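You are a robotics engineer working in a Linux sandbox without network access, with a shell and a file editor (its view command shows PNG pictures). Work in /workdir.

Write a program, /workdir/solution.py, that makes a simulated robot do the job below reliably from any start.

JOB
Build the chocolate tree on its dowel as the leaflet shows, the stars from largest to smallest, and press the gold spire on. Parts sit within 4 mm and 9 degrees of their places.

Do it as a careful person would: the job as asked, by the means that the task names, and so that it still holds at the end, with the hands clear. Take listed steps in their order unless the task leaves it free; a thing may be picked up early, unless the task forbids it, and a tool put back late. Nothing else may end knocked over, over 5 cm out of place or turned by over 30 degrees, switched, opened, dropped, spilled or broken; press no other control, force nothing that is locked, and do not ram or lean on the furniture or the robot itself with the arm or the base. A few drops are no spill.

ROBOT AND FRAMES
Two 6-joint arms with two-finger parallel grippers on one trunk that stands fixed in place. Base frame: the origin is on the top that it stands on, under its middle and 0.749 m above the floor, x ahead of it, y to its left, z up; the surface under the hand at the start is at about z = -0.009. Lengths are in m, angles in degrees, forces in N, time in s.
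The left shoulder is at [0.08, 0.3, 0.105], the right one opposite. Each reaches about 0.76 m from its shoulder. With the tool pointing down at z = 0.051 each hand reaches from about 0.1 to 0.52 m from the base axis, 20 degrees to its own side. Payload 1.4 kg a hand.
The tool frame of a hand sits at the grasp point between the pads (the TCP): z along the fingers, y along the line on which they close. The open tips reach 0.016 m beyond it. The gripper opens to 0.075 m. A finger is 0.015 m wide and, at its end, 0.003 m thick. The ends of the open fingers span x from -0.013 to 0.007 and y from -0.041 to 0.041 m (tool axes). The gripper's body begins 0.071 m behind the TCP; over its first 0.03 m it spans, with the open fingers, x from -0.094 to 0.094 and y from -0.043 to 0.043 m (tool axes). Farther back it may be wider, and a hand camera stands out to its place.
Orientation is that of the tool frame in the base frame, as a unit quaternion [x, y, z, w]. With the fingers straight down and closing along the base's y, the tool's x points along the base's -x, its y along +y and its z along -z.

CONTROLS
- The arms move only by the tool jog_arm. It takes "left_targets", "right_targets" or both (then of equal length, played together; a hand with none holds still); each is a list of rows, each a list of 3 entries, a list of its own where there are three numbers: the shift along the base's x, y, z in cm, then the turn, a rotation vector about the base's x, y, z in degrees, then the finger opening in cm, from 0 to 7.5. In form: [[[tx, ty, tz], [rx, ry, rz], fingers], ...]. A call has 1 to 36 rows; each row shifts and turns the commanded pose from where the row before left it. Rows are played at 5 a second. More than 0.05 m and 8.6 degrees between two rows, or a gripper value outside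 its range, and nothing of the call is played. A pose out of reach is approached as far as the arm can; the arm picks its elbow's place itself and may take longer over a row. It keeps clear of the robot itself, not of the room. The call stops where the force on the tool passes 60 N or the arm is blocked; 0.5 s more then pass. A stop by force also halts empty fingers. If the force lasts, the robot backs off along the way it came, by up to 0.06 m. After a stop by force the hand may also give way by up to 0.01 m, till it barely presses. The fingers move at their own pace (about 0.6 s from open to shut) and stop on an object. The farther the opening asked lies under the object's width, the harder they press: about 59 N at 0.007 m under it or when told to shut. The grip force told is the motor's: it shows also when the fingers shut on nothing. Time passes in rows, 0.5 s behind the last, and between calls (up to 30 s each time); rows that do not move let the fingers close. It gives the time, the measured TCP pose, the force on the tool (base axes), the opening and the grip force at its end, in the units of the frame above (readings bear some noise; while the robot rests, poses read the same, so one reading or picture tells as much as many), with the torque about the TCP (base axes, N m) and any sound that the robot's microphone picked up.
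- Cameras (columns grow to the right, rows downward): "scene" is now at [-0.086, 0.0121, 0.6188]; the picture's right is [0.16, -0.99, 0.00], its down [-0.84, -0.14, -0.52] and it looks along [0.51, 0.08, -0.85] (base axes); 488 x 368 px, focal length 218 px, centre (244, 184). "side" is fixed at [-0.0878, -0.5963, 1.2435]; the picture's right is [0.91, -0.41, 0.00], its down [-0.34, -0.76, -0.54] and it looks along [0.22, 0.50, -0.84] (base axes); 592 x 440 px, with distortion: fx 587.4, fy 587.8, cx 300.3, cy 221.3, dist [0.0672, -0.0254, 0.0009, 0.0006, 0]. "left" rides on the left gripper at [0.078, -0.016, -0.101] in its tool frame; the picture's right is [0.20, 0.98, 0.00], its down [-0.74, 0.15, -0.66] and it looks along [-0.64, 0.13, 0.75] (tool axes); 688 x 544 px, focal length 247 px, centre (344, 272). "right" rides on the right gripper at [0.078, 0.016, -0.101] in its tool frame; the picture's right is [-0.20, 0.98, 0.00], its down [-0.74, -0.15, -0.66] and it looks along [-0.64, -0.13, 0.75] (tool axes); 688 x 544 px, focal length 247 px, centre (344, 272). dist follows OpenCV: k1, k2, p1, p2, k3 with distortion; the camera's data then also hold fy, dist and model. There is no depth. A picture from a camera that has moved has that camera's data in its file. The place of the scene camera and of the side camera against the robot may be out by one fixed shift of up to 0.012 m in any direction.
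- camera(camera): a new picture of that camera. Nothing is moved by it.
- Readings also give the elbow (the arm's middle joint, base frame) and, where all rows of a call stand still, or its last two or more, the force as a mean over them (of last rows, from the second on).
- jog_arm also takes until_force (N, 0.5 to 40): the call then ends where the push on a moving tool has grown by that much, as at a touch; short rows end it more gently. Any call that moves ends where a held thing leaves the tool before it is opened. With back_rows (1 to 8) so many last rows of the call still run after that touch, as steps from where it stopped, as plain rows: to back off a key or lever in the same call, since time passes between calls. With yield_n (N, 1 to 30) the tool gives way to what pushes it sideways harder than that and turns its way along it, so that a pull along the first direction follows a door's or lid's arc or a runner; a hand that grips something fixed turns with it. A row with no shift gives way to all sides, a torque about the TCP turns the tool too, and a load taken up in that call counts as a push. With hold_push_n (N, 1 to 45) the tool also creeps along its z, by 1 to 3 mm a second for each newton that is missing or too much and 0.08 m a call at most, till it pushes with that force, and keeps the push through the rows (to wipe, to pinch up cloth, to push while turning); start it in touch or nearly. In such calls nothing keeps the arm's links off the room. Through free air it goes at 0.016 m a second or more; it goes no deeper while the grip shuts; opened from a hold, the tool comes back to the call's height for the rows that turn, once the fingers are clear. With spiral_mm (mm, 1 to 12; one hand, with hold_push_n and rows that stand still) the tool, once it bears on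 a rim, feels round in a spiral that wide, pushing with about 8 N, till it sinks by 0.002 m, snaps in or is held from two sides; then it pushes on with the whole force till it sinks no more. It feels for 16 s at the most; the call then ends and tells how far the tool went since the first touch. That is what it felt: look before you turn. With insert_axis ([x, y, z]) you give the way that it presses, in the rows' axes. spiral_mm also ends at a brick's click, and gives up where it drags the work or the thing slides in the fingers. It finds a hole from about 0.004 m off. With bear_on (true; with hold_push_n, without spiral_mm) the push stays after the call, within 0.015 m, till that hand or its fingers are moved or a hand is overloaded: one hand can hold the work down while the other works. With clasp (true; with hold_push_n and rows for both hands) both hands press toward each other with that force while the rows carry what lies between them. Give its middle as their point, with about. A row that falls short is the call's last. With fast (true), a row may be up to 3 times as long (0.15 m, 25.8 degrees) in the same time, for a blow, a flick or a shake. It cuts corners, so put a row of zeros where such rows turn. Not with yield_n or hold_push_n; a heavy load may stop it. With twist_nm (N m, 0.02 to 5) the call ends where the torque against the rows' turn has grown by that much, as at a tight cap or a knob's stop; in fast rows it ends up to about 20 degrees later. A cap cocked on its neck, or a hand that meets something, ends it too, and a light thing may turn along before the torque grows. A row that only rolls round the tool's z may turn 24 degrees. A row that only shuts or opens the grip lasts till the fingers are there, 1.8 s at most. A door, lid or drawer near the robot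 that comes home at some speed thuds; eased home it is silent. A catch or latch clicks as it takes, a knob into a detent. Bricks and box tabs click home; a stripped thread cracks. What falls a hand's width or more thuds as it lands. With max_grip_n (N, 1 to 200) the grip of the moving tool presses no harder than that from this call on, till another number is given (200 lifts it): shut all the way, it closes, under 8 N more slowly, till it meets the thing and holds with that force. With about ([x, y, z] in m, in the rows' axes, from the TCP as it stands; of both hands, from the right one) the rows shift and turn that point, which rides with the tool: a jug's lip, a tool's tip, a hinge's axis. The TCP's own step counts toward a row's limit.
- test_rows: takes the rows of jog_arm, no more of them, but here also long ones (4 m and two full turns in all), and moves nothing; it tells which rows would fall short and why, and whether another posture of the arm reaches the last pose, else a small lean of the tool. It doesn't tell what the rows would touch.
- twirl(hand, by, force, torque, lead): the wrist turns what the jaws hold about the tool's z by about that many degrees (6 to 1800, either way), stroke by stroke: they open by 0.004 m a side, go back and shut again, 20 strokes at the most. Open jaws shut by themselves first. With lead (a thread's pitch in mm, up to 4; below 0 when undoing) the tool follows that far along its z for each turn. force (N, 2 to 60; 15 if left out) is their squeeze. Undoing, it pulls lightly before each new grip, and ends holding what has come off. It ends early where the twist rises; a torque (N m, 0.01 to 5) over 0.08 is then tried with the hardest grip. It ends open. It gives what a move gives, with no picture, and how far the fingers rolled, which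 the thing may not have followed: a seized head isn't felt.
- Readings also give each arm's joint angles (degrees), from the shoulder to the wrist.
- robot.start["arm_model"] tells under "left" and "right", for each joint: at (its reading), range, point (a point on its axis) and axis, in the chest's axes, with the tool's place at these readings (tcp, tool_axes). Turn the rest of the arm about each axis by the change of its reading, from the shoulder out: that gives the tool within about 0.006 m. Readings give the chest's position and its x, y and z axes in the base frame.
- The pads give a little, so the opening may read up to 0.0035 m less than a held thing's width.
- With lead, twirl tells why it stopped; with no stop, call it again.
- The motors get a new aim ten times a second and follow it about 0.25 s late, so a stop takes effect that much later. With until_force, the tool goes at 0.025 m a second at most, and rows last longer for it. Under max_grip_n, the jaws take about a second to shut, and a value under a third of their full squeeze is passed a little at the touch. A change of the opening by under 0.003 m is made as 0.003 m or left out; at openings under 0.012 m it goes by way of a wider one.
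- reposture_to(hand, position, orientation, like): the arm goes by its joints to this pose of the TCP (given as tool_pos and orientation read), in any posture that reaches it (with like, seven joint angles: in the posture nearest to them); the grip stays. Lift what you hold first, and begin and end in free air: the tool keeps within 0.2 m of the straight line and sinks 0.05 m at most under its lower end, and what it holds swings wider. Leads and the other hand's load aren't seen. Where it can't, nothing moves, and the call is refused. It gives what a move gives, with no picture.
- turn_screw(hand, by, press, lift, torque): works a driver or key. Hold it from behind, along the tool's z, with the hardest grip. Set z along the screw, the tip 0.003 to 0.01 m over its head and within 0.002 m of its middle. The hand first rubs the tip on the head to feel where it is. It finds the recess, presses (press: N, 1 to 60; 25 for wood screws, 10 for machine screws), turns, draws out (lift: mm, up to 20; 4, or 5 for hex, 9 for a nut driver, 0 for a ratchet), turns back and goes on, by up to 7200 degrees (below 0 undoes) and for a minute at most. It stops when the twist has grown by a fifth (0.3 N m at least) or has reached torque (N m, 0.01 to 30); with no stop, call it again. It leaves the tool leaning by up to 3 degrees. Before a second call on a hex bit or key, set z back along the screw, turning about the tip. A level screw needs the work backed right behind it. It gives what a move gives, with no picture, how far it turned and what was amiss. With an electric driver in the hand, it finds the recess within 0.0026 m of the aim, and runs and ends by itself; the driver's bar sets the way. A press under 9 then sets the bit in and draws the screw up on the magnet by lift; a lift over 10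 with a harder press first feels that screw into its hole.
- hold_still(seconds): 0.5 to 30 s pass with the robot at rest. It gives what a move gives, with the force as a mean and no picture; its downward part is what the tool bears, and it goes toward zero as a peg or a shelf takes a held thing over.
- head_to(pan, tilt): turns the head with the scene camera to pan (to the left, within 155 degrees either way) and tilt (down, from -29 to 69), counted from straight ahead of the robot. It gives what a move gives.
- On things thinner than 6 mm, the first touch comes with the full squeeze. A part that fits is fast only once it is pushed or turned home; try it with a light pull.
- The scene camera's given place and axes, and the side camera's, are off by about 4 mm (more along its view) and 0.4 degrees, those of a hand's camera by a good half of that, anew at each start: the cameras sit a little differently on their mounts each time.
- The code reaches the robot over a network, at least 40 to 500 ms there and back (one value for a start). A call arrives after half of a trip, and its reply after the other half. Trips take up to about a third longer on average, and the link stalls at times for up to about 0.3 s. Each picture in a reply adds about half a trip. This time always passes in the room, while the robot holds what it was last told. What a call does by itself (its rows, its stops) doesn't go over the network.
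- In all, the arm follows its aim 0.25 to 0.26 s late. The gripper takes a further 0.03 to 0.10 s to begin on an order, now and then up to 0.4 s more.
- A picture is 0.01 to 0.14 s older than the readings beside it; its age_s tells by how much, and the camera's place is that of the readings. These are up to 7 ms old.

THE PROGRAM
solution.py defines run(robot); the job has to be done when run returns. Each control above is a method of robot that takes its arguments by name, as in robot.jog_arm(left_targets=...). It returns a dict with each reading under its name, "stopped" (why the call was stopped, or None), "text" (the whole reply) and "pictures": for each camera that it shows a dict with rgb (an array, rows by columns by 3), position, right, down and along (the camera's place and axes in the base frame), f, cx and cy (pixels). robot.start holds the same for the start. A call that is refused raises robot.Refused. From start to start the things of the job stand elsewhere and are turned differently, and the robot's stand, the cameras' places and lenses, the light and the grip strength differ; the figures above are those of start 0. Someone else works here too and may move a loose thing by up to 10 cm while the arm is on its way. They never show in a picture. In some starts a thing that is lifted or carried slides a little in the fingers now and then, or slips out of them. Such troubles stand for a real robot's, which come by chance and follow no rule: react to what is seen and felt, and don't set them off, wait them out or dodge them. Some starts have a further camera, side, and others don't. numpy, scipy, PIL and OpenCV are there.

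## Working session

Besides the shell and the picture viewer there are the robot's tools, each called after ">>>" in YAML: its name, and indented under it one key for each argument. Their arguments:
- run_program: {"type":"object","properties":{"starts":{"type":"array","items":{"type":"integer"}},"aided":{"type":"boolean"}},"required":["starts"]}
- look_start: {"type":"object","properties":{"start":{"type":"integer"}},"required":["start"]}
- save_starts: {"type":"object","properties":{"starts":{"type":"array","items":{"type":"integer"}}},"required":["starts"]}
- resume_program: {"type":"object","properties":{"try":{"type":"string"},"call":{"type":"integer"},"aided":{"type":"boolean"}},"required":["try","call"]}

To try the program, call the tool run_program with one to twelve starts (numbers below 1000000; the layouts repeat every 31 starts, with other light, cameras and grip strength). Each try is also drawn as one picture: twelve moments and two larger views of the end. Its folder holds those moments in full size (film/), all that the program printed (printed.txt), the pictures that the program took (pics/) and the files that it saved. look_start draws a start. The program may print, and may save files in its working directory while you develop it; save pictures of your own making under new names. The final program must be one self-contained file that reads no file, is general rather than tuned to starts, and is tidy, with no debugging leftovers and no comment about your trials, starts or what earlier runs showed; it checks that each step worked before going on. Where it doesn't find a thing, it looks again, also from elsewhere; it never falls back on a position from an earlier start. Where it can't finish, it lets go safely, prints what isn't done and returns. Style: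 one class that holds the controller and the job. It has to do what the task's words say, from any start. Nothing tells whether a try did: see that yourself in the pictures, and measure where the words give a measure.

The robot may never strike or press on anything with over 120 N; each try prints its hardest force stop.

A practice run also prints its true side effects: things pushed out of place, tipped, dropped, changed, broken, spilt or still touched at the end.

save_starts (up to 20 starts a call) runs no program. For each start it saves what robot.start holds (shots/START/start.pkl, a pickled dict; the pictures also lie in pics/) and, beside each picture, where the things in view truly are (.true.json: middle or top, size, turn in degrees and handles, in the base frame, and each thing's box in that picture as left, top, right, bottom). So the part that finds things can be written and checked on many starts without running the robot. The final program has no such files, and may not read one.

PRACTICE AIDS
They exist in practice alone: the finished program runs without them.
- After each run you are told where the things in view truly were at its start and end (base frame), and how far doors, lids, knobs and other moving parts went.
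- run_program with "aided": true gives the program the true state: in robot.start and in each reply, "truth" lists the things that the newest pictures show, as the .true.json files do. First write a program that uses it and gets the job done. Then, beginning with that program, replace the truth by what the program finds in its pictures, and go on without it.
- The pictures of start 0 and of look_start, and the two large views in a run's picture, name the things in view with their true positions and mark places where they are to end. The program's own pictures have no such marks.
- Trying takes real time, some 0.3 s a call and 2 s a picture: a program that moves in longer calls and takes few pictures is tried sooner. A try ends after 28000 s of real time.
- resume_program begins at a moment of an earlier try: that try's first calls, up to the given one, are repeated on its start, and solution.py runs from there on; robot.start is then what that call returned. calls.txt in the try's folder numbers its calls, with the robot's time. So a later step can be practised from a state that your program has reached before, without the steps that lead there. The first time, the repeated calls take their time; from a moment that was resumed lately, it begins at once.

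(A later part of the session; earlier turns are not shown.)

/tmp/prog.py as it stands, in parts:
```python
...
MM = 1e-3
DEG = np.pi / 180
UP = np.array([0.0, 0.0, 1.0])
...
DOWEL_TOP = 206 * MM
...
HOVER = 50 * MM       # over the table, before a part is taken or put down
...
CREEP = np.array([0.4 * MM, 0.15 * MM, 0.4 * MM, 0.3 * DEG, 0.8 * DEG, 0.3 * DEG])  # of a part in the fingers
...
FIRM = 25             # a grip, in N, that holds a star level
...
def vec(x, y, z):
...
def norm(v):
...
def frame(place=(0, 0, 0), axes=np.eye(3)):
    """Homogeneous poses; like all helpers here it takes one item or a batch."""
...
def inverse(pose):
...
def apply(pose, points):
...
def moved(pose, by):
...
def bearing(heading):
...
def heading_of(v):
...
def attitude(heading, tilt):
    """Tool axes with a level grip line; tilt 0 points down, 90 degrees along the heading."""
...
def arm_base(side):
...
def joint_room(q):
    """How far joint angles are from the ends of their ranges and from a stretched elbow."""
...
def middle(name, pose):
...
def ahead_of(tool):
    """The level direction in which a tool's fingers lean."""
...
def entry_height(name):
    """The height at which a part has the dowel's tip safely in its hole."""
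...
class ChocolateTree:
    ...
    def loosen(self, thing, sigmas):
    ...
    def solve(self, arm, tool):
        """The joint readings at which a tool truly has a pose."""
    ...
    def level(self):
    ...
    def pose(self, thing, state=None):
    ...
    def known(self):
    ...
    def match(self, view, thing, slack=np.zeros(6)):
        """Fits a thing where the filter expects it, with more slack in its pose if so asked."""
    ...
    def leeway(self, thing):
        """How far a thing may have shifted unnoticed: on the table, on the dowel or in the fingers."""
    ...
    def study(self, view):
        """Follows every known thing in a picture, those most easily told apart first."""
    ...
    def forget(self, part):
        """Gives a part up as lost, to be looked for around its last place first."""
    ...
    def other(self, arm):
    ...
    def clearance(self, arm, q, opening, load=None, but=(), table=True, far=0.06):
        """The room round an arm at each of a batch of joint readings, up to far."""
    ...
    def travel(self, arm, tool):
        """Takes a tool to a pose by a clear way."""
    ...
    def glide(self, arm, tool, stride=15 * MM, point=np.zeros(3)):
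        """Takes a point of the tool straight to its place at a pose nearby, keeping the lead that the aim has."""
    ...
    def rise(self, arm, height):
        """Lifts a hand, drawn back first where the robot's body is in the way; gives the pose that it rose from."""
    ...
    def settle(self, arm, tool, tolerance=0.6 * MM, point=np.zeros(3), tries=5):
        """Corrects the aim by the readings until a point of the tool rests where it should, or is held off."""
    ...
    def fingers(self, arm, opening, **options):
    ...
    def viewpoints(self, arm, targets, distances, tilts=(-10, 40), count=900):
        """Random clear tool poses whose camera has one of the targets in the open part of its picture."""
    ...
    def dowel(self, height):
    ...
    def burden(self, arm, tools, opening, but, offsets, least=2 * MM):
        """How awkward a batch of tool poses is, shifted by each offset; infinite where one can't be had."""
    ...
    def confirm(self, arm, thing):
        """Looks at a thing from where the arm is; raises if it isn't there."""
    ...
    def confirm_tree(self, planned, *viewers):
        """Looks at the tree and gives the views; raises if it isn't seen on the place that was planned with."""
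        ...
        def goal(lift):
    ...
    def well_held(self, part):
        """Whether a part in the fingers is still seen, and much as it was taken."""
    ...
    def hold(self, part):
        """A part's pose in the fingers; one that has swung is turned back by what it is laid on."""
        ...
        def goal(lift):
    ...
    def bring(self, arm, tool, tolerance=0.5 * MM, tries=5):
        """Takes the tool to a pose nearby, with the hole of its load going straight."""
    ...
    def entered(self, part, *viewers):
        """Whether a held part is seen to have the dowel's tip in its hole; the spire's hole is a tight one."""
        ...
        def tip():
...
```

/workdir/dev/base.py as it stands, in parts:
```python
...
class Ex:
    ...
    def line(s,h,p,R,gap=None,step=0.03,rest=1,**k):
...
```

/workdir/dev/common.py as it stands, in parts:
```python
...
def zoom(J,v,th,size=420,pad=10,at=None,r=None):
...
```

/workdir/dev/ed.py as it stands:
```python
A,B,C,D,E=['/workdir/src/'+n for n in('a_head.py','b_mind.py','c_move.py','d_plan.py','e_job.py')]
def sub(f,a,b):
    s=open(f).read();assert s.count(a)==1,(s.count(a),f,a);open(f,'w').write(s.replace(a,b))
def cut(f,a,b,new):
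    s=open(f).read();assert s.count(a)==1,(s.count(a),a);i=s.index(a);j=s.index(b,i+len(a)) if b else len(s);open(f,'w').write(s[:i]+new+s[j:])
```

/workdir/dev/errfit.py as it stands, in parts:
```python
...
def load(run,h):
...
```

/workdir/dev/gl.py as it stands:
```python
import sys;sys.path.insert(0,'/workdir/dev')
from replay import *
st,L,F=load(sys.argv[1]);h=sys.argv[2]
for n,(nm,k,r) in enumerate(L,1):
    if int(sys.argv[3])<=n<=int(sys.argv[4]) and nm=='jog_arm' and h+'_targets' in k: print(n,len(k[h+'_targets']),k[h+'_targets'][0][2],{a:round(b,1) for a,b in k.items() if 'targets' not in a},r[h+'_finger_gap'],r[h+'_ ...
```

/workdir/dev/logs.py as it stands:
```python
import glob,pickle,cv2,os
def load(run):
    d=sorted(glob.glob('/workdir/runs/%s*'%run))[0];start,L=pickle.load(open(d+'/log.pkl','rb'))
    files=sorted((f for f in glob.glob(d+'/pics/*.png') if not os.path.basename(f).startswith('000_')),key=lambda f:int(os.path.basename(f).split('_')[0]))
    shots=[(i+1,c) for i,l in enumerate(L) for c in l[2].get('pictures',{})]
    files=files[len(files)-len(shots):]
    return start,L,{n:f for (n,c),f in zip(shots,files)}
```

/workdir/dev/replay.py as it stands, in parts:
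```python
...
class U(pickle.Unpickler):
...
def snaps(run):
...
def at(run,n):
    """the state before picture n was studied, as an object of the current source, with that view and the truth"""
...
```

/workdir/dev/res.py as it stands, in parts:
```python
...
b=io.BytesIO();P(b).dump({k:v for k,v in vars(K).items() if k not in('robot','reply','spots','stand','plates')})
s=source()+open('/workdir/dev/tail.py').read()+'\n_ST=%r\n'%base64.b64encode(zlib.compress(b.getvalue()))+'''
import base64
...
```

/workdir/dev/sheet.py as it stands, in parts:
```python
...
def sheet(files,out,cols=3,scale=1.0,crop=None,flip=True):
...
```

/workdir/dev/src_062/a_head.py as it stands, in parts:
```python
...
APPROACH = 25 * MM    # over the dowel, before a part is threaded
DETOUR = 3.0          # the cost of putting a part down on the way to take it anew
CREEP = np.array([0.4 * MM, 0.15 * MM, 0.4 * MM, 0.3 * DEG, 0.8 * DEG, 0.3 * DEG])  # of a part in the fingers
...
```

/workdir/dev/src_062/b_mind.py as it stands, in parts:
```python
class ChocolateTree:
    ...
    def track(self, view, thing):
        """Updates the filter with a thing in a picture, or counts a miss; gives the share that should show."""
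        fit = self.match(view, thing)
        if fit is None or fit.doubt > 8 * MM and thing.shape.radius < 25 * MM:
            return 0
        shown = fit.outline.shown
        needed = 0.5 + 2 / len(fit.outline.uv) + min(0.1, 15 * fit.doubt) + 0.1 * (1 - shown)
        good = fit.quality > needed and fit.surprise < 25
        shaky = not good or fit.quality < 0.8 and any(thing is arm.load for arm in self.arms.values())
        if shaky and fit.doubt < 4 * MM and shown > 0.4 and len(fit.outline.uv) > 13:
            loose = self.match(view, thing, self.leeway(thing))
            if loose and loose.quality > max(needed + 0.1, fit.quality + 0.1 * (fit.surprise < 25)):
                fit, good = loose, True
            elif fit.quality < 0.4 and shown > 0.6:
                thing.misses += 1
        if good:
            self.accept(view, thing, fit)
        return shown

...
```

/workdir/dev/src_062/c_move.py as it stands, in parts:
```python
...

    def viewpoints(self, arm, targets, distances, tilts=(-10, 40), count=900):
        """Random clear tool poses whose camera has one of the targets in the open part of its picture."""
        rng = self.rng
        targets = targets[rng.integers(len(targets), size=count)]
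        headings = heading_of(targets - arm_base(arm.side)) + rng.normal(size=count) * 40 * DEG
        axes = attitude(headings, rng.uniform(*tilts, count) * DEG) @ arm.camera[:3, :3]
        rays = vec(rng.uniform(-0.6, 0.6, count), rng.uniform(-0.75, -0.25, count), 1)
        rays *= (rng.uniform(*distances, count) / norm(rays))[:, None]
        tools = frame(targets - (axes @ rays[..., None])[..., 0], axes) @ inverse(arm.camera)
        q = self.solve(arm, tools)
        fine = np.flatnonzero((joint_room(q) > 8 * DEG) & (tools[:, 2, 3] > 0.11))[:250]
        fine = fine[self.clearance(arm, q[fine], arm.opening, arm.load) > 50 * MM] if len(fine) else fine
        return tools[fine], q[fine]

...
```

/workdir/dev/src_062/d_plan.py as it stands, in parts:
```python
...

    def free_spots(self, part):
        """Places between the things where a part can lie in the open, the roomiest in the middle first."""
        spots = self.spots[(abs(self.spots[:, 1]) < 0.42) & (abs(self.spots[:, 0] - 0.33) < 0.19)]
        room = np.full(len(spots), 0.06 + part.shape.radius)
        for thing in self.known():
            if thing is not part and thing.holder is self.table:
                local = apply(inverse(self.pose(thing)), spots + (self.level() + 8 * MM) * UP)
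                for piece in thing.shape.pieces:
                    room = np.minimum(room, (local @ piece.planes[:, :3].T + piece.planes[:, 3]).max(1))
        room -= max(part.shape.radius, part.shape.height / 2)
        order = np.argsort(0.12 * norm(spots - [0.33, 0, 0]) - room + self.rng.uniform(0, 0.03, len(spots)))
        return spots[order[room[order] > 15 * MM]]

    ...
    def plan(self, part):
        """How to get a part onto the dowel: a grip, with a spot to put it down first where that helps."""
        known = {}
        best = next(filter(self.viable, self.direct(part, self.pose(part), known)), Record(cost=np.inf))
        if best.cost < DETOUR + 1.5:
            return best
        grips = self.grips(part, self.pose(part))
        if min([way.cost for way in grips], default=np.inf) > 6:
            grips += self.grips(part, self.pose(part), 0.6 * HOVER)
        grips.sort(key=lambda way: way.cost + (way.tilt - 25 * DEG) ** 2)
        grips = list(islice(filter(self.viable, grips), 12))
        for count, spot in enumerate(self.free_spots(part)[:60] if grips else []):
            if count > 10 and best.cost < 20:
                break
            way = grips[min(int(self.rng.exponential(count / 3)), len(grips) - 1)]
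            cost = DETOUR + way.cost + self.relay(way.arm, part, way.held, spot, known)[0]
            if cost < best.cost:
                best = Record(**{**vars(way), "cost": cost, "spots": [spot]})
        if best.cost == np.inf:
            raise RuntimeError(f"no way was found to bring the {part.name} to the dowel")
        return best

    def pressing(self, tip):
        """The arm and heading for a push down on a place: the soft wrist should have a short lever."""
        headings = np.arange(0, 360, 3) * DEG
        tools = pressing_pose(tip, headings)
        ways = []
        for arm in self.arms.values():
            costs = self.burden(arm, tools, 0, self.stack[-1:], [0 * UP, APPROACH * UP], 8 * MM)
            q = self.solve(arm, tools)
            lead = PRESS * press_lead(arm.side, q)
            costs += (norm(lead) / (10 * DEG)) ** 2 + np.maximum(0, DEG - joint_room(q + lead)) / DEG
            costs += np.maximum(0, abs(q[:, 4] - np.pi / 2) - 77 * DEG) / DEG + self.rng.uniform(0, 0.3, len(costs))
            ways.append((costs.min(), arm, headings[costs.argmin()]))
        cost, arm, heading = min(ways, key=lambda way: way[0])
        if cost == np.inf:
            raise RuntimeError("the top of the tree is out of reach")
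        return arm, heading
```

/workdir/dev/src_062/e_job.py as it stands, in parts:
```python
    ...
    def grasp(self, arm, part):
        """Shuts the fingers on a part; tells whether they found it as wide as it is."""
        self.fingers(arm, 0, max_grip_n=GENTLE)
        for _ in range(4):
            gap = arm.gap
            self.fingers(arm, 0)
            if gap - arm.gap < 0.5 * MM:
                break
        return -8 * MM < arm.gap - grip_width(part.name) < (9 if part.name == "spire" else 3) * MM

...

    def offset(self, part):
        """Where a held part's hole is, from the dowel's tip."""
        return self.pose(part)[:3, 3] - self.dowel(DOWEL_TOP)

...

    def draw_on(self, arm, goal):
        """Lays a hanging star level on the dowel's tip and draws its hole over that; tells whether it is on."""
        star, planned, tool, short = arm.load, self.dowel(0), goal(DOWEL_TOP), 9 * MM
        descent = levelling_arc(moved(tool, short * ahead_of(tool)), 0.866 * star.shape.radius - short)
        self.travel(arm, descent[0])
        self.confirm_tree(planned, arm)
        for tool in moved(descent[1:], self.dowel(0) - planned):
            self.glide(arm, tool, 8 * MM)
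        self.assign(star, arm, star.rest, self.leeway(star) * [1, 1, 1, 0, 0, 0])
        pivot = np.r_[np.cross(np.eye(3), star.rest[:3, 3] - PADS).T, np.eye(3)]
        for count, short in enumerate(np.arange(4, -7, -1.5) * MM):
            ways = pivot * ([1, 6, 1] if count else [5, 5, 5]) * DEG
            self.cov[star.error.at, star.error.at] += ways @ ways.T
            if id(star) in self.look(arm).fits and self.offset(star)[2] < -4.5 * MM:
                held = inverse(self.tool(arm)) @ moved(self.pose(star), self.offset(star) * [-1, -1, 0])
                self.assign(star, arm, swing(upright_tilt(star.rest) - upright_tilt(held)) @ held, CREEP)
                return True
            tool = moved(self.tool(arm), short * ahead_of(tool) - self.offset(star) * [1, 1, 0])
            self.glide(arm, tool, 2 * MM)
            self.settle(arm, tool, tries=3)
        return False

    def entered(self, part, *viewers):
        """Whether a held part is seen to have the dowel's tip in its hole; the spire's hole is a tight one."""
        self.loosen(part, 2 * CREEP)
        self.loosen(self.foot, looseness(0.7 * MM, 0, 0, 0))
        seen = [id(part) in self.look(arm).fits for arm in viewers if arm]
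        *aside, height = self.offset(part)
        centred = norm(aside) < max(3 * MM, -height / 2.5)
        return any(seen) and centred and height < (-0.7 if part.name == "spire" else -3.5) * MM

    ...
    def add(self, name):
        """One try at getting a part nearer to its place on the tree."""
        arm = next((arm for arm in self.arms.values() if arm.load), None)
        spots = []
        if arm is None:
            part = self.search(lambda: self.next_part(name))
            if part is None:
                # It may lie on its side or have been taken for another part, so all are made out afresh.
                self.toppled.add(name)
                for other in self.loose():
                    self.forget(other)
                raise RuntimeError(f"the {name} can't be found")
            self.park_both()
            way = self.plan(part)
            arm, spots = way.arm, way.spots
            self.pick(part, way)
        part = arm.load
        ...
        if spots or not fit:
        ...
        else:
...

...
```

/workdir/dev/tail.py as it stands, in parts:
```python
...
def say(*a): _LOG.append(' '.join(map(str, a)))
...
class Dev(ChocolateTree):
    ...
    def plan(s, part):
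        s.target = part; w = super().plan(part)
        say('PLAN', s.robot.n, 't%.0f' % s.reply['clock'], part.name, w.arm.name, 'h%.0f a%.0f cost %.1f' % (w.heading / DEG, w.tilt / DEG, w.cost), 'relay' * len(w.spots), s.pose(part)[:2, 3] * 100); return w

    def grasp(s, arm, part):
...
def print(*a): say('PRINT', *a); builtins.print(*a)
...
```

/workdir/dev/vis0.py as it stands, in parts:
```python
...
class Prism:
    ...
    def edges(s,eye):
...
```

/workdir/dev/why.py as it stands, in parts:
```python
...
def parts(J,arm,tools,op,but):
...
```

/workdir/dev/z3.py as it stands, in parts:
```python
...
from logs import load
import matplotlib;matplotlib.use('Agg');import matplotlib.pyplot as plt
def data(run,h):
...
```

View /workdir/v/a.png

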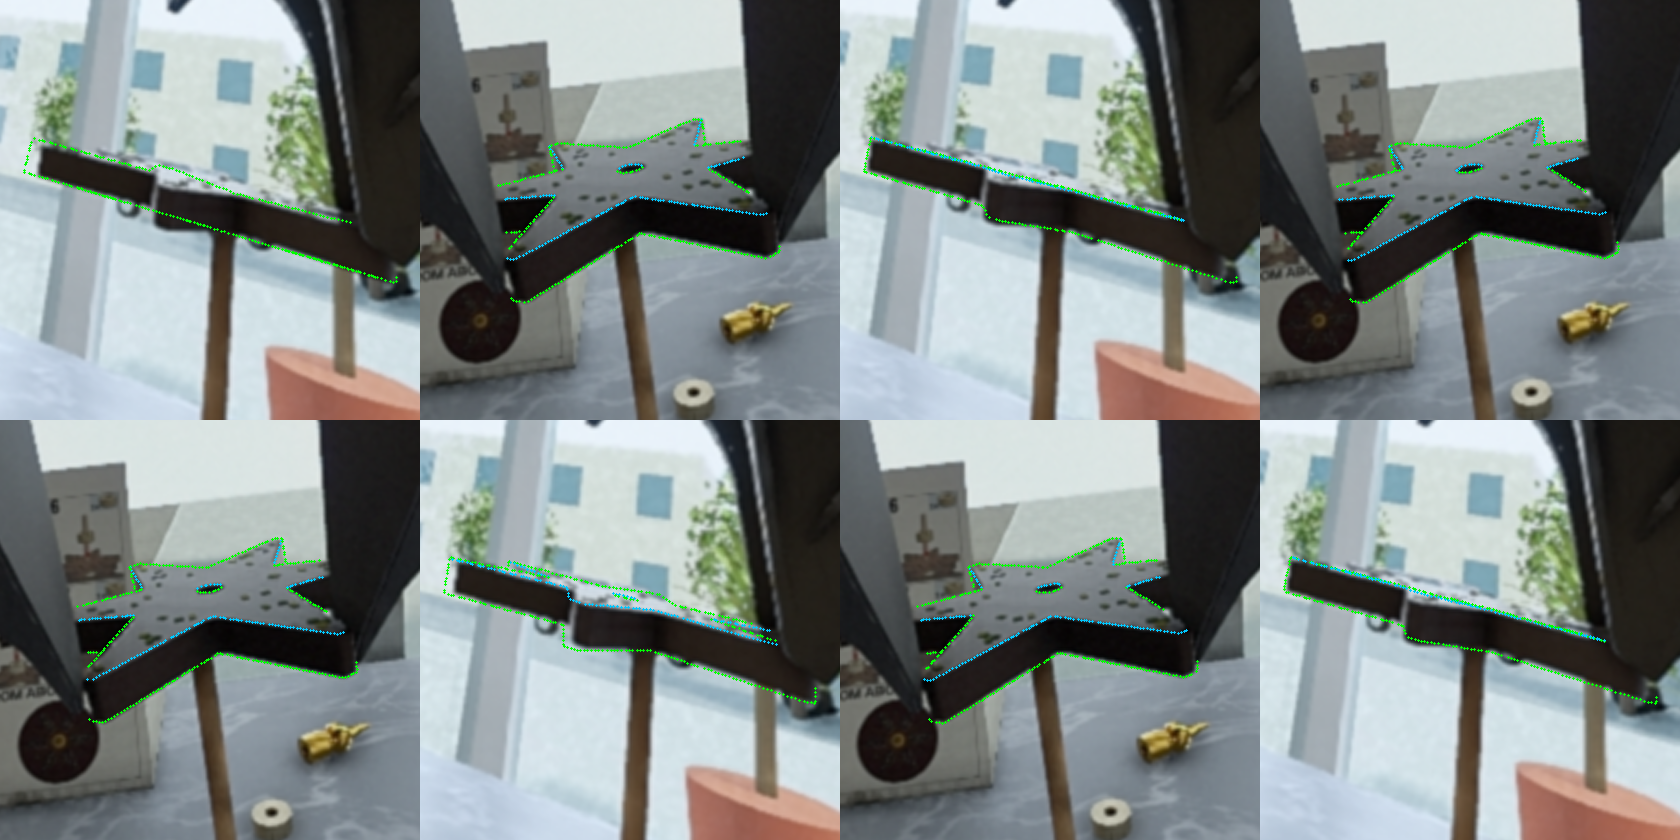

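```bash
cd /workdir/dev; cat > plot.py <<'E'
import cv2,numpy as np
def scat(x,y,xr,yr,title='',S=300):
    im=np.full((S,S,3),255,'u1');f=lambda v,r:int((v+r)/(2*r)*S)
    for k in np.linspace(-1,1,5): cv2.line(im,(f(k,1),0),(f(k,1),S),(220,220,220));cv2.line(im,(0,f(k,1)),(S,f(k,1)),(220,220,220))
    for a,b in zip(x,y): cv2.circle(im,(f(np.clip(a,-xr*.98,xr*.98),xr),S-f(b,yr)),1,(200,0,0),-1)
    cv2.putText(im,'%s %g,%g'%(title,xr,yr),(3,14),0,.45,(0,0,0));cv2.rectangle(im,(0,0),(S-1,S-1),(0,0,0));return im
E
python - <<'E'
s=open('z3.py').read()
s=s.replace("import matplotlib;matplotlib.use('Agg');import matplotlib.pyplot as plt","from plot import scat")
s=s[:s.index("    f,ax")]+'''    D=data(sys.argv[1],sys.argv[2]);n,q0,a0,q,a,_=map(np.array,zip(*D));m=n==1;M=n>2
    sheet([scat((a-q0)[m,j],(q-q0)[m,j],1,1,'dq v aim-q0') for j in range(5)]+[scat((a-a0)[m,j],(q-q0)[m,j],1,1,'dq v daim') for j in range(5)]+[scat((a-a0)[M,j],(a-q-a0+q0)[M,j],6,1,'dlead v daim') for j in range(5)],'/workdir/v/b.png',5)
'''
open('z3.py','w').write(s)
E
python z3.py 062_start232 left
```

```text
(no output)
```

View /workdir/v/b.png

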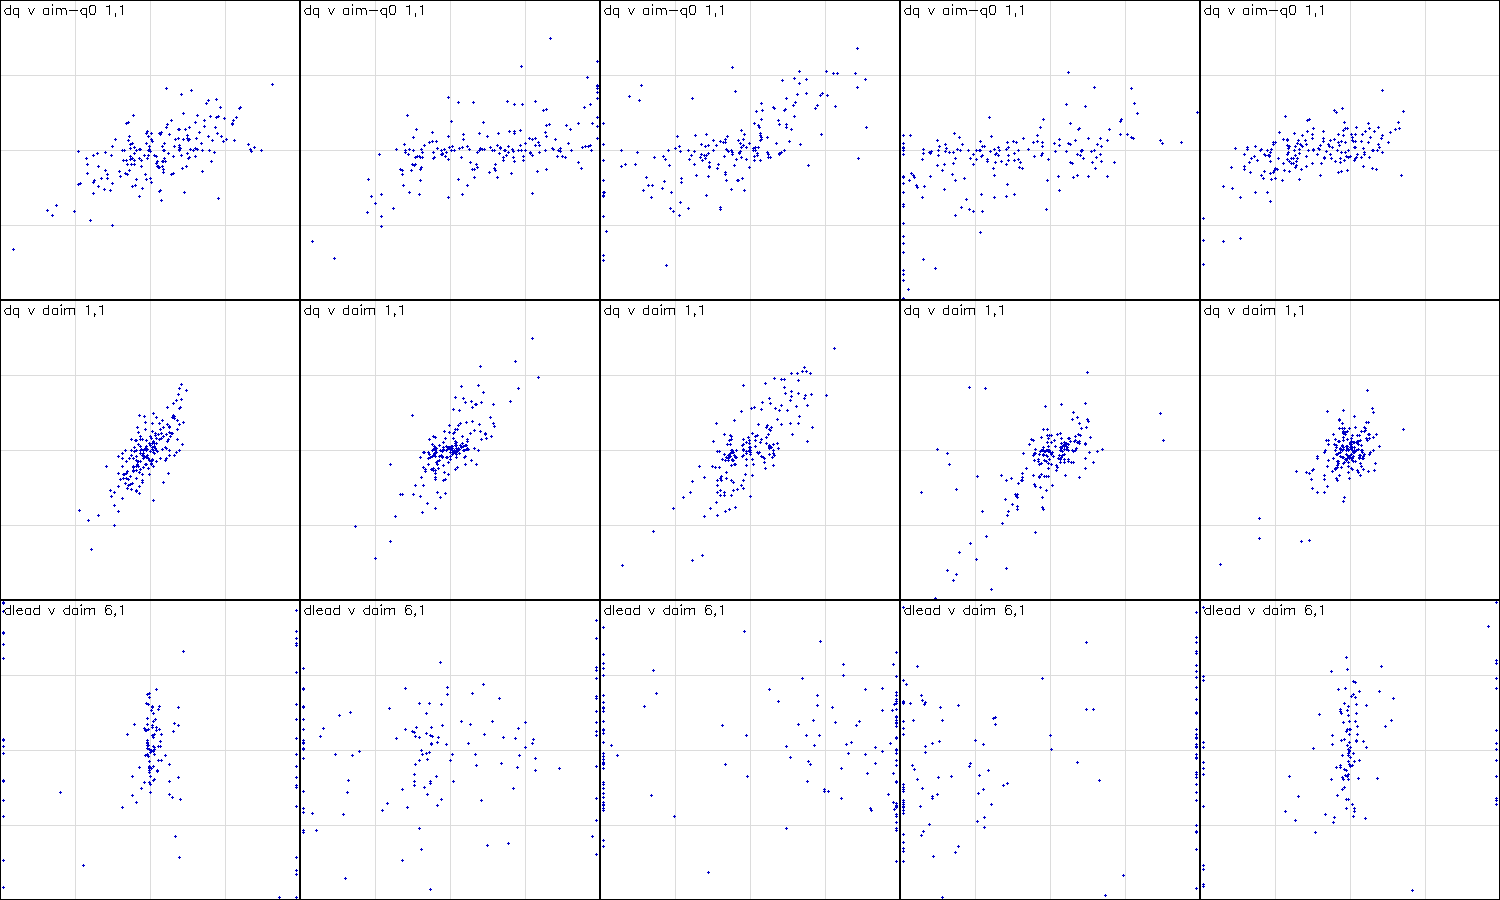

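```bash
cd /workdir/dev; grep -n -e FORGET -e PRINT -e '!' -e PLAN ../runs/062_start230/dev.txt | head -20 | cut -c1-120; cat > z4.py <<'E'
from replay import *
R,S=snaps('062_start230');last=None
for n in sorted(S):
    d=U(io.BytesIO(S[n])).load();sp=d['parts'][-1]
    p=None if sp.holder is None else tuple(np.round((sp.rest[:2,3]+d['state'][sp.error.at][:2])*100).astype(int))
    if p!=last: print(n,p)
    last=p
E
python z4.py
```

```text
18:PLAN 53 t72 trunk right h30 a50 cost 2.5  [48.9  7.1]
32:PLAN 119 t144 star 1 right h352 a35 cost 0.1  [ 45.2 -46.5]
47:PLAN 202 t237 ring left h330 a50 cost 0.8  [27.   5.5]
59:PLAN 265 t304 star 2 left h320 a35 cost 0.1  [39.8 21.3]
65:   ! 297 stopped in row 10 (left hand): the held thing left the tool; the commanded pose is now the measured one []
66:  FORGET 297 star 2
67:PRINT Trouble: the star 2 slipped out of the fingers.
69:PLAN 306 t344 star 2 left h361 a35 cost 0.1  [37.7 16.4]
70:  FORGET 309 spire
85:PLAN 387 t436 ring right h15 a40 cost 0.2  [ 31.7 -23.5]
97:PLAN 443 t497 star 3 right h126 a35 cost 0.2  [17.9 21.5]
112:PLAN 524 t588 ring left h330 a35 cost 0.1  [40.1  2.3]
124:PLAN 583 t659 star 4 left h318 a35 cost 0.0  [46.8 -7. ]
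141:PLAN 661 t746 ring right h285 a30 cost 0.3  [ 22.9 -35.9]
155:PLAN 715 t804 star 5 left h367 a35 cost 0.1  [40.2 34.1]
170:PLAN 789 t882 ring right h345 a35 cost 0.0  [ 40.7 -32.2]
182:PLAN 838 t936 star 6 right h42 a35 cost 0.1  [ 46.4 -16.7]
197:PRINT Trouble: no way was found to bring the spire to the dowel.
198:PRINT Trouble: no way was found to bring the spire to the dowel.
199:PRINT Trouble: no way was found to bring the spire to the dowel.
17 (np.int64(33), np.int64(8))
315 None
390 (np.int64(29), np.int64(0))
```

View /workdir/runs/062_start230/film.png

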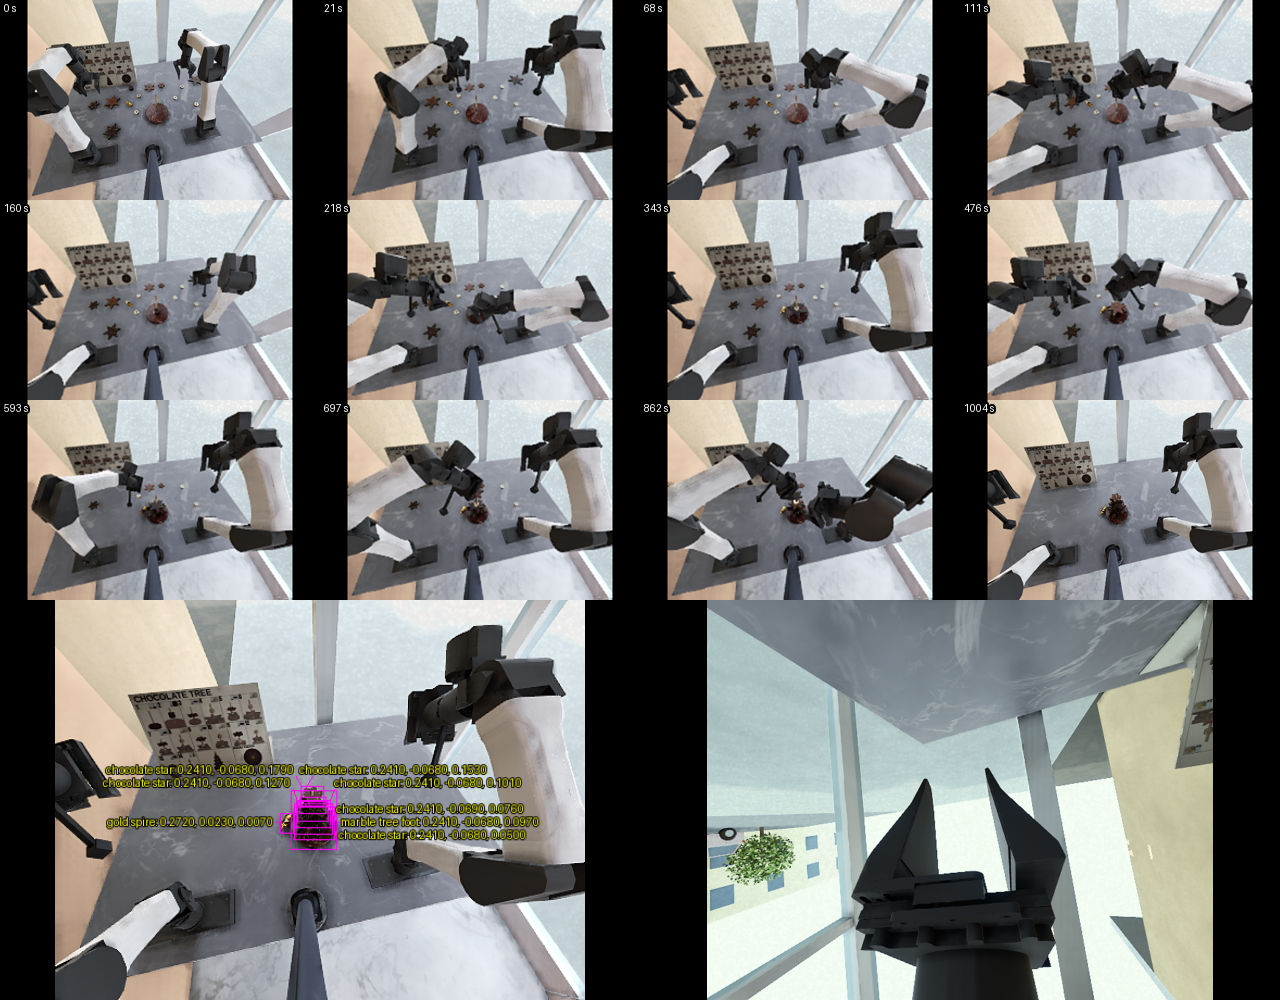

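```bash
cd /workdir/dev; python - <<'E'
from ed import *
cut(D,'    def free_spots(','        order = np.argsort(0.12','''    def table_room(self, part, places, far):
        """How far places on the table are from all things but a part, up to far."""
        room = np.full(places.shape[:-1], far)
        for thing in self.known():
            if thing is not part and thing.holder is self.table:
                local = apply(inverse(self.pose(thing)), places * [1, 1, 0] + (self.level() + 8 * MM) * UP)
                for piece in thing.shape.pieces:
                    room = np.minimum(room, (local @ piece.planes[:, :3].T + piece.planes[:, 3]).max(-1))
        return room

    def free_spots(self, part):
        """Places between the things where a part can lie in the open, the roomiest in the middle first."""
        spots = self.spots[(abs(self.spots - MIDFIELD)[:, :2] < [0.19, 0.42]).all(1)]
        room = self.table_room(part, spots, 0.06 + part.shape.radius) - max(part.shape.radius, part.shape.height / 2)
''')
sub(D,'norm(spots - [0.33, 0, 0])','norm(spots - MIDFIELD)')
sub(A,'''DETOUR = ''','''MIDFIELD = np.array([0.33, 0.0, 0.0])  # where both arms reach well
DETOUR = ''')
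sub(D,'''        """How to get a part onto the dowel: a grip, with a spot to put it down first where that helps."""''',
'''        """A grip that gets a part onto the dowel, by way of a spot on the table if that helps; None if hemmed in."""''')
sub(D,'''        for count, spot in enumerate(self.free_spots(part)[:60] if grips else []):
''','''        if not grips:
            return None
        for count, spot in enumerate(self.free_spots(part)[:60]):
''')
sub(D,'''    def pressing(self, tip):''','''    def nudging(self, part):
        """An arm, a pose for its shut fingers and a stroke from there that pushes a part into the open."""
        centre = middle(part.name, self.pose(part))
        rim = apply(self.pose(part), part.shape.edges[::5, :3]) - centre
        axes = attitude(*(a.ravel() * DEG for a in np.meshgrid(np.arange(0, 360, 20), [0, 25, 48])))
        options = []
        for arm, way in product(self.arms.values(), bearing(np.arange(0, 360, 15) * DEG)):
            room = self.table_room(part, centre + rim + np.outer([0, 0.01, 0.03, 0.06], way)[:, None], 0.04).min(1)
            if room.min() >= min(room[0], 3 * MM):
                behind = 18 * MM - (rim @ way).min()
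                start = (centre - behind * way) * [1, 1, 0] + (self.level() + 7 * MM) * UP
                tools, stroke = frame(start - 15 * MM * axes[..., 2], axes), (behind + 30 * MM) * way
                costs = self.burden(arm, tools, 0, [], [0 * UP, HOVER * UP])
                costs += self.burden(arm, tools, 0, [part], [stroke / 2, stroke], 5 * MM)
                costs += 30 * norm(centre + 0.06 * way - MIDFIELD) - 100 * room[-1] + self.rng.uniform(0, 1)
                options.append((costs.min(), arm, tools[costs.argmin()], stroke))
        cost, *nudge = min(options, key=lambda option: option[0], default=[np.inf])
        if cost == np.inf:
            raise RuntimeError(f"the fingers can't get at the {part.name}")
        return nudge

    def pressing(self, tip):''')
sub(E,'''            arm, spots = way.arm, way.spots
''','''            if way is None:
                return self.nudge(part)
            arm, spots = way.arm, way.spots
''')
sub(E,'''    def offset(self, part):''','''    def nudge(self, part):
        """Slides a part that can't be gripped where it lies a little way over the table."""
        arm, tool, stroke = self.nudging(part)
        self.fingers(arm, 0, max_grip_n=FIRM)
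        self.travel(arm, moved(tool, HOVER * UP))
        self.confirm(arm, part)
        self.glide(arm, moved(tool, 3 * MM * UP))
        self.settle(arm, tool, MM, tries=3)
        self.glide(arm, moved(tool, stroke), 4 * MM)
        self.forget(part)
        self.glide(arm, moved(tool, 0.8 * stroke))
        self.rise(arm, HOVER)

    def offset(self, part):''')
# retries at the tip
cut(E,'''        for _ in range(4):
            for _ in range(4):
                self.bring(arm, goal(above))''','    def draw_on','''        allowance = 0 * UP
        for _ in range(5):
            for _ in range(4):
                self.bring(arm, goal(above))
                self.loosen(part, CREEP)
                self.confirm_tree(planned, mate, arm)
                if not self.well_held(part):
                    return False
                if norm(self.offset(part)[:2]) < 1.2 * MM and norm(self.pose(part)[:2, 2]) < 3 * DEG:
                    break
            self.settle(arm, moved(goal(above), allowance), 0.5 * MM, self.hold(part)[:3, 3])
            self.glide(arm, moved(goal(entry_height(part.name)), allowance), 4 * MM)
            if self.entered(part, arm, mate):
                return True
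            # The next try aims a little against the way that this one went astray.
            astray = self.offset(part) * [1, 1, 0]
            allowance = 0.6 * allowance - astray * min(0.6, 1.6 * MM / norm(astray))
            self.loosen(part, self.leeway(part) / 2)
        return False

''')
sub(E,'max(3 * MM, -height / 2.5)','max(3 * MM, -0.7 * height)')
E
cat > z5.py <<'E'
from replay import *
K,v,_=at('062_start230',900);K.study(v);sp=K.parts[-1]
t=time.time();a,tool,s=K.nudging(sp);print(a.name,tool[:3,3],heading_of(ahead_of(tool))/DEG,np.arccos(-tool[2,2])/DEG,s,time.time()-t,K.pose(sp)[:3,2:],K.dowel(0))
for run,n,name in (('062_start238',156,'right'),('062_start232',1031,'right')):
    K,v,_=at(run,n);K.study(v);arm=K.arms[name];mate=K.other(arm);tip=K.dowel(DOWEL_TOP)
    tools,q=K.viewpoints(mate,tip[None],(0.2,0.42),(30,75));print(run,len(tools),(norm((tools[:, :3, 3] - tip)[:, :2]) > 0.14).sum(),K.tool(mate)[:3,3],K.clearance(mate,mate.q[None],mate.opening))
    tools,q=K.viewpoints(mate,tip[None],(0.2,0.42),(30,75),9000);print(run,len(tools),(norm((tools[:, :3, 3] - tip)[:, :2]) > 0.14).sum())
E
python z5.py
```

```text
left [0.21  0.025 0.016] -59.99999999999999 48.0 [0.076 0.    0.   ] 0.4589426517486572 [[-0.821  0.29 ]
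 [ 0.569 -0.004]
 [ 0.041  0.011]] [ 0.23  -0.076 -0.001]
062_start238 1 0 [0.253 0.351 0.292] [0.039]
062_start238 5 0
062_start232 3 0 [0.252 0.354 0.29 ] [0.032]
062_start232 13 3
```

```bash
cd /workdir/dev; cat > z5.py <<'E'
from replay import *
def vp(self, arm, targets, distances, tilts, count, hs, us, cl):
    rng = self.rng
    targets = targets[rng.integers(len(targets), size=count)]
    headings = heading_of(targets - arm_base(arm.side)) + rng.normal(size=count) * hs * DEG
    axes = attitude(headings, rng.uniform(*tilts, count) * DEG) @ arm.camera[:3, :3]
    rays = vec(rng.uniform(-us, us, count), rng.uniform(-0.75, -0.25, count), 1)
    rays *= (rng.uniform(*distances, count) / norm(rays))[:, None]
    tools = frame(targets - (axes @ rays[..., None])[..., 0], axes) @ inverse(arm.camera)
    q = self.solve(arm, tools)
    fine = np.flatnonzero((joint_room(q) > 8 * DEG) & (tools[:, 2, 3] > 0.11))[:250];n=len(fine)
    fine = fine[self.clearance(arm, q[fine], arm.opening, arm.load) > cl * MM] if len(fine) else fine
    return n,len(fine),(norm((tools[fine, :3, 3] - targets[0])[:, :2]) > 0.14).sum()
for run,n,name in (('062_start238',156,'right'),('062_start232',1031,'right')):
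    K,v,_=at(run,n);K.study(v);arm=K.arms[name];mate=K.other(arm);tip=K.dowel(DOWEL_TOP)
    for a in ((900,40,.6,50),(4000,40,.6,50),(4000,70,1.05,50),(4000,70,1.05,35),(4000,40,.6,35),(900,70,1.05,35)): print(a,vp(K,mate,tip[None],(.2,.42),(30,75),*a))
E
python z5.py; grep -c . /dev/null; cd ..; python - <<'E'
import glob,re
for f in sorted(glob.glob('runs/062_*/dev.txt')):
    T=open(f).read().split('PLAN')[1:]
    print(f[5:17],sum(len(set(re.findall(r'look \d+ (\w) entered',t)))==1 for t in T),[len(re.findall(r'look \d+ %s entered'%('l' if ' left ' in t.split('\n')[0] else 'r'),t)) for t in T])
E
```

```text
(900, 40, 0.6, 50) (60, 1, np.int64(0))
(4000, 40, 0.6, 50) (250, 3, np.int64(1))
(4000, 70, 1.05, 50) (250, 25, np.int64(23))
(4000, 70, 1.05, 35) (250, 61, np.int64(41))
(4000, 40, 0.6, 35) (250, 19, np.int64(2))
(900, 70, 1.05, 35) (51, 15, np.int64(10))
(900, 40, 0.6, 50) (89, 3, np.int64(0))
(4000, 40, 0.6, 50) (250, 21, np.int64(5))
(4000, 70, 1.05, 50) (250, 52, np.int64(38))
(4000, 70, 1.05, 35) (250, 63, np.int64(50))
(4000, 40, 0.6, 35) (250, 46, np.int64(9))
(900, 70, 1.05, 35) (94, 28, np.int64(21))
0
062_start230 0 [1, 1, 1, 0, 1, 1, 1, 1, 1, 1, 1, 1, 1]
062_start231 0 [1, 1, 1, 1, 1, 1, 1, 0, 1, 1, 1, 1, 1, 1]
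062_start232 4 [4, 1, 1, 1, 1, 1, 1, 1, 1, 1, 1, 1, 0, 1, 4, 1]
062_start233 0 [1, 1, 1, 1, 1, 1, 1, 1, 1, 1, 1, 1, 1]
062_start234 0 [1, 1, 1, 1, 1, 1, 1, 1, 1, 1, 1, 1, 1]
062_start235 0 [1, 1, 2, 1, 1, 1, 1, 1, 1, 1, 1, 1, 0, 1]
062_start236 0 [1, 1, 1, 1, 1, 1, 1, 1, 1, 1, 1, 1, 1]
062_start237 0 [1, 1, 1, 1, 1, 1, 1, 1, 1, 1, 1, 1, 1]
062_start238 3 [1, 4, 1, 1, 1, 1, 1, 1, 1, 1, 1, 1, 1, 0, 2]
062_start239 0 [1, 1, 1, 1, 1, 1, 1, 1, 1, 1, 1, 1, 1]
062_start240 0 [1, 1, 1, 1, 1, 1, 1, 1, 1, 1, 1, 1, 0, 1]
062_start241 0 [1, 1, 0, 1, 1, 1, 1, 1, 1, 1, 0, 1, 1, 1, 1]
```

```bash
cd /workdir/dev; python - <<'E'
from ed import *
sub(C,'tilts=(-10, 40), count=900):','tilts=(-10, 40), count=4000):')
sub(C,'''        rng = self.rng
        targets = targets[rng.integers(len(targets), size=count)]
        headings = heading_of(targets - arm_base(arm.side)) + rng.normal(size=count) * 40 * DEG
''','''        rng, spread = self.rng, np.clip(np.arange(count) / 1000, 1, 1.75)  # later ones serve where room is short
        targets = targets[rng.integers(len(targets), size=count)]
        headings = heading_of(targets - arm_base(arm.side)) + rng.normal(size=count) * spread * 40 * DEG
''')
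sub(C,'rays = vec(rng.uniform(-0.6, 0.6, count), rng','rays = vec(rng.uniform(-0.6, 0.6, count) * spread, rng')
E
cat > z5.py <<'E'
from replay import *
ims=[]
for n in (580,587,588,601):
    K,v,_=at('062_start231',n);st=K.arms['right'].load
    f=K.match(v,st);g=K.match(v,st,K.leeway(st));print(n,f.quality,f.surprise,g.quality,g.surprise,g.step*[1e3,1e3,1e3,57,57,57]);g=K.match(v,st,np.array([3*MM,3*MM,3*MM,4*DEG,6*DEG,4*DEG]));print('  ',g.quality,g.surprise,g.step*[1e3,1e3,1e3,57,57,57])
    K.study(v);ims.append(zoom(K,v,st));print('   ',K.state[st.error.at]*[1e3,1e3,1e3,57,57,57])
sheet(ims,'/workdir/v/a.png',4)
E
python z5.py; python gl.py 062_start231 right 575 590 | cut -c1-100
```

```text
580 0.8065072969103181 0.1994493688387752 0.8246003574747708 0.11270853524013842 [ 0.673 -0.496 -0.245 -0.027  0.067 -0.084]
   0.8151163328724107 0.03153811526762638 [ 0.441 -0.37  -0.168 -0.03   0.052 -0.026]
    [-2.297 -0.443  1.4    0.496 -0.354  0.185]
587 0.7051534314540074 4.142347652014925 0.6032228444818888 2.9308631882553464 [-2.52   1.342 -0.617  2.596 -1.002  0.342]
   0.7922757835954767 3.5591914011618786 [-2.55   0.484 -1.9    5.422 -2.88   1.807]
    [ 0.688 -0.454  1.442 -4.403 -0.082  3.48 ]
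588 0.4041562060302572 8.317892834882205 0.5525400621460519 10.791736289777145 [ 0.721  0.085 -2.958  8.155  8.716  4.177]
   0.5241912194097987 7.209124138547956 [ 1.498  0.127 -2.79   9.734  7.793  4.323]
    [ 0.647 -0.459  1.677 -4.388 -0.11   3.44 ]
601 0.22708481719141863 11.443778269169632 0.4424701493354467 11.324804992283566 [-0.02   2.516  0.967  6.676 13.655  1.331]
   0.5400183583250507 7.651740621424469 [ 1.539  1.149  1.182  0.466 13.262  3.547]
    [  3.271  -0.613   5.53  -12.577   0.148  10.652]
576 24 0 {} 0.0452 25.6 840.1 [0.3143, 0.0106, 0.2432] [2.9, 4.2, 3.0] 
581 5 0 {} 0.0452 26.0 847.7 [0.3169, 0.0075, 0.2239] [2.3, 4.3, 3.5] 
582 1 0 {} 0.0452 25.5 848.8 [0.3157, 0.0084, 0.2239] [0.1, -1.9, -2.3] 
583 1 0 {} 0.0452 25.9 849.9 [0.3154, 0.0091, 0.2243] [-0.9, -3.7, -3.6] 
584 1 0 {} 0.0452 25.3 851.0 [0.3156, 0.0092, 0.2241] [-1.9, -4.8, -3.7] 
585 1 0 {} 0.0452 25.7 852.1 [0.315, 0.0096, 0.2241] [0.4, -1.2, 0.1] 
586 1 0 {} 0.0452 26.4 853.2 [0.3153, 0.0093, 0.2228] [1.1, 1.7, 3.1] 
589 3 0 {} 0.0452 25.5 856.2 [0.3169, 0.0146, 0.2263] [0.6, -1.3, -0.3] 
590 1 0 {} 0.0452 25.9 857.3 [0.317, 0.0135, 0.2261] [0.9, 0.8, 1.0] 
```

View /workdir/v/a.png

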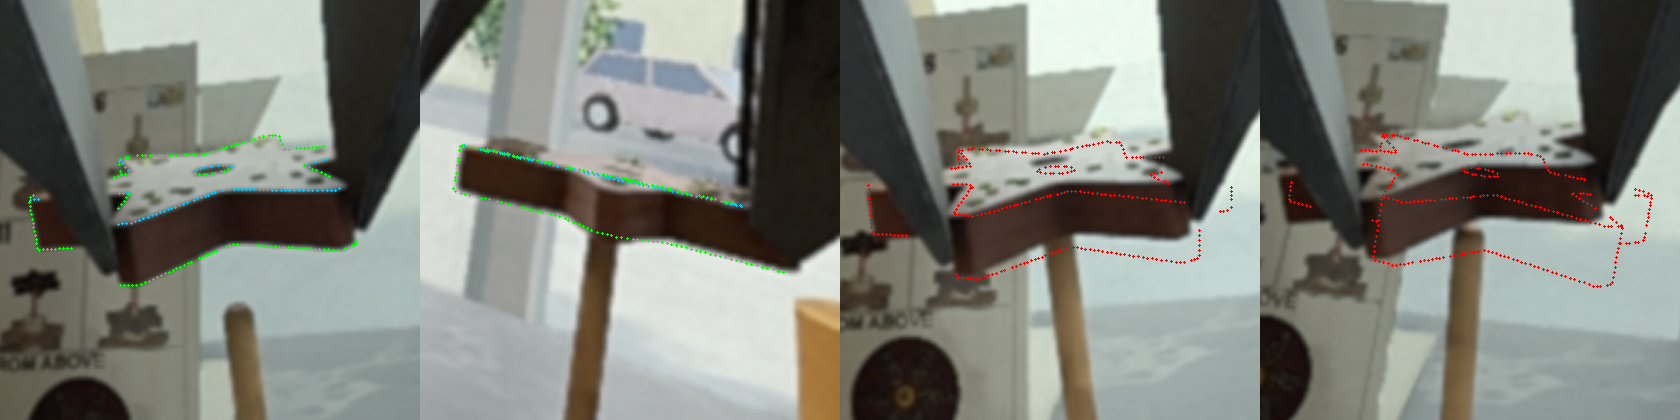

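```bash
cd /workdir/dev; python - <<'E'
from ed import *
sub(B,'fit.quality < 0.8 and any(thing is arm.load for arm in self.arms.values())','fit.quality < 0.8 and thing.holder is view.arm')
sub(E,'self.confirm_tree(planned, mate, arm)','self.confirm_tree(planned, arm, mate)')
E
cd /workdir; sed -n 898,904p runs/062_start230/calls.txt; python dev/res.py 062_start230 900
```

```text
898 993.1 s jog_arm
899 995.7 s jog_arm
900 995.8 s camera
901 996.1 s test_rows
902 999.9 s jog_arm
903 1000.0 s test_rows
904 1003.9 s jog_arm
```

>>> resume_program:
  try: "062_start230"
  call: 900
  aided: true

```text
start 230: the program ran to its end; ended at 1004 s after 6 calls; force stops 0; side effects: none; picture: runs/063_start230/film.png
truly, at the start (base frame, m): marble tree foot middle [0.241, -0.069, 0.097], turned 78.0 degrees; chocolate trunk middle [0.497, 0.083, 0.007], turned -71.0 degrees; chocolate star middle [0.472, -0.451, 0.0], turned 24.0 degrees; white chocolate ring middle [0.279, 0.063, 0.001], turned -168.0 degrees; chocolate star middle [0.403, 0.223, 0.0], turned 171.0 degrees; white chocolate ring middle [0.247, -0.351, 0.001], turned -2.0 degrees; chocolate star middle [0.184, 0.22, 0.0], turned 97.0 degrees; white chocolate ring middle [0.332, -0.225, 0.001], turned -7.0 degrees; chocolate star middle [0.478, -0.058, 0.0], turned -11.0 degrees; white chocolate ring middle [0.424, -0.31, 0.001], turned 7.0 degrees; chocolate star middle [0.404, 0.351, 0.0], turned -21.0 degrees; white chocolate ring middle [0.41, 0.034, 0.001], turned 51.0 degrees; chocolate star middle [0.477, -0.154, 0.0], turned 73.0 degrees; gold spire middle [0.361, 0.113, 0.007], turned -143.0 degrees; chocolate tree leaflet middle [0.657, 0.238, 0.126], turned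 -92.0 degrees
truly, at the end (base frame, m): marble tree foot middle [0.241, -0.068, 0.097], turned 78.0 degrees; chocolate trunk middle [0.241, -0.068, 0.031], turned -50.0 degrees; chocolate star middle [0.241, -0.068, 0.05], turned 61.0 degrees; white chocolate ring middle [0.241, -0.069, 0.063], turned 153.0 degrees; chocolate star middle [0.241, -0.069, 0.076], turned 91.0 degrees; white chocolate ring middle [0.241, -0.068, 0.14], turned 126.0 degrees; chocolate star middle [0.241, -0.068, 0.101], turned 1.0 degrees; white chocolate ring middle [0.241, -0.068, 0.088], turned 27.0 degrees; chocolate star middle [0.241, -0.068, 0.127], turned -29.0 degrees; white chocolate ring middle [0.241, -0.068, 0.166], turned 72.0 degrees; chocolate star middle [0.241, -0.068, 0.153], turned -119.0 degrees; white chocolate ring middle [0.241, -0.069, 0.114], turned 20.0 degrees; chocolate star middle [0.241, -0.068, 0.179], turned 91.0 degrees; gold spire middle [0.272, 0.023, 0.007], turned 70.0 degrees
advance, tries)
    ~~~~~~~~~~~~^^^^^^^^^^^^^^^^^^^^^
  File "solution.py", line 2051, in attempt
    step(*arguments)
    ~~~~^^^^^^^^^^^^
  File "solution.py", line 2068, in advance
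    self.add(ORDER[len(self.stack)])
    ~~~~~~~~^^^^^^^^^^^^^^^^^^^^^^^^
  File "solution.py", line 2023, in add
    way = self.plan(part)
  File "solution.py", line 2169, in plan
    say('PLAN', s.robot.n, 't%.0f' % s.reply['clock'], part.name, w.arm.name, 'h%.0f a%.0f cost %.1f' % (w.heading / DEG, w.tilt / DEG, w.cost), 'relay' * len(w.spots), s.pose(part)[:2, 3] * 100); return w
                                                                  ^^^^^
AttributeError: 'NoneType' object has no attribute 'arm'

stack 12 snapped False calls 4 pics 0 clock 1004.0 cpu 0
```

```bash
cd /workdir; python - <<'E'
s=open('dev/tail.py').read()
s=s.replace("w = super().plan(part)\n","w = super().plan(part)\n        if w is None: return say('PRINT nudge', s.robot.n, part.name)\n")
open('dev/tail.py','w').write(s)
E
python dev/res.py 062_start230 900
```

```text
(no output)
```

>>> resume_program:
  try: "062_start230"
  call: 900
  aided: true

```text
start 230: the program ran to its end; ended at 1126 s after 97 calls; force stops 0; side effects: none; picture: runs/064_start230/film.png
truly, at the start (base frame, m): marble tree foot middle [0.241, -0.069, 0.097], turned 78.0 degrees; chocolate trunk middle [0.497, 0.083, 0.007], turned -71.0 degrees; chocolate star middle [0.472, -0.451, 0.0], turned 24.0 degrees; white chocolate ring middle [0.279, 0.063, 0.001], turned -168.0 degrees; chocolate star middle [0.403, 0.223, 0.0], turned 171.0 degrees; white chocolate ring middle [0.247, -0.351, 0.001], turned -2.0 degrees; chocolate star middle [0.184, 0.22, 0.0], turned 97.0 degrees; white chocolate ring middle [0.332, -0.225, 0.001], turned -7.0 degrees; chocolate star middle [0.478, -0.058, 0.0], turned -11.0 degrees; white chocolate ring middle [0.424, -0.31, 0.001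], turned 7.0 degrees; chocolate star middle [0.404, 0.351, 0.0], turned -21.0 degrees; white chocolate ring middle [0.41, 0.034, 0.001], turned 51.0 degrees; chocolate star middle [0.477, -0.154, 0.0], turned 73.0 degrees; gold spire middle [0.361, 0.113, 0.007], turned -143.0 degrees; chocolate tree leaflet middle [0.657, 0.238, 0.126], turned -92.0 degrees
truly, at the end (base frame, m): marble tree foot middle [0.241, -0.068, 0.097], turned 78.0 degrees; chocolate star middle [0.241, -0.068, 0.05], turned 61.0 degrees; chocolate star middle [0.241, -0.069, 0.076], turned 91.0 degrees; chocolate star middle [0.241, -0.068, 0.101], turned 1.0 degrees; chocolate star middle [0.241, -0.068, 0.127], turned -29.0 degrees; chocolate star middle [0.241, -0.068, 0.153], turned -119.0 degrees; chocolate star middle [0.241, -0.068, 0.179], turned 91.0 degrees; gold spire middle [0.241, -0.068, 0.22], turned 80.0 degrees
stack 13 snapped True calls 95 pics 17 clock 1125.6 cpu 8
```

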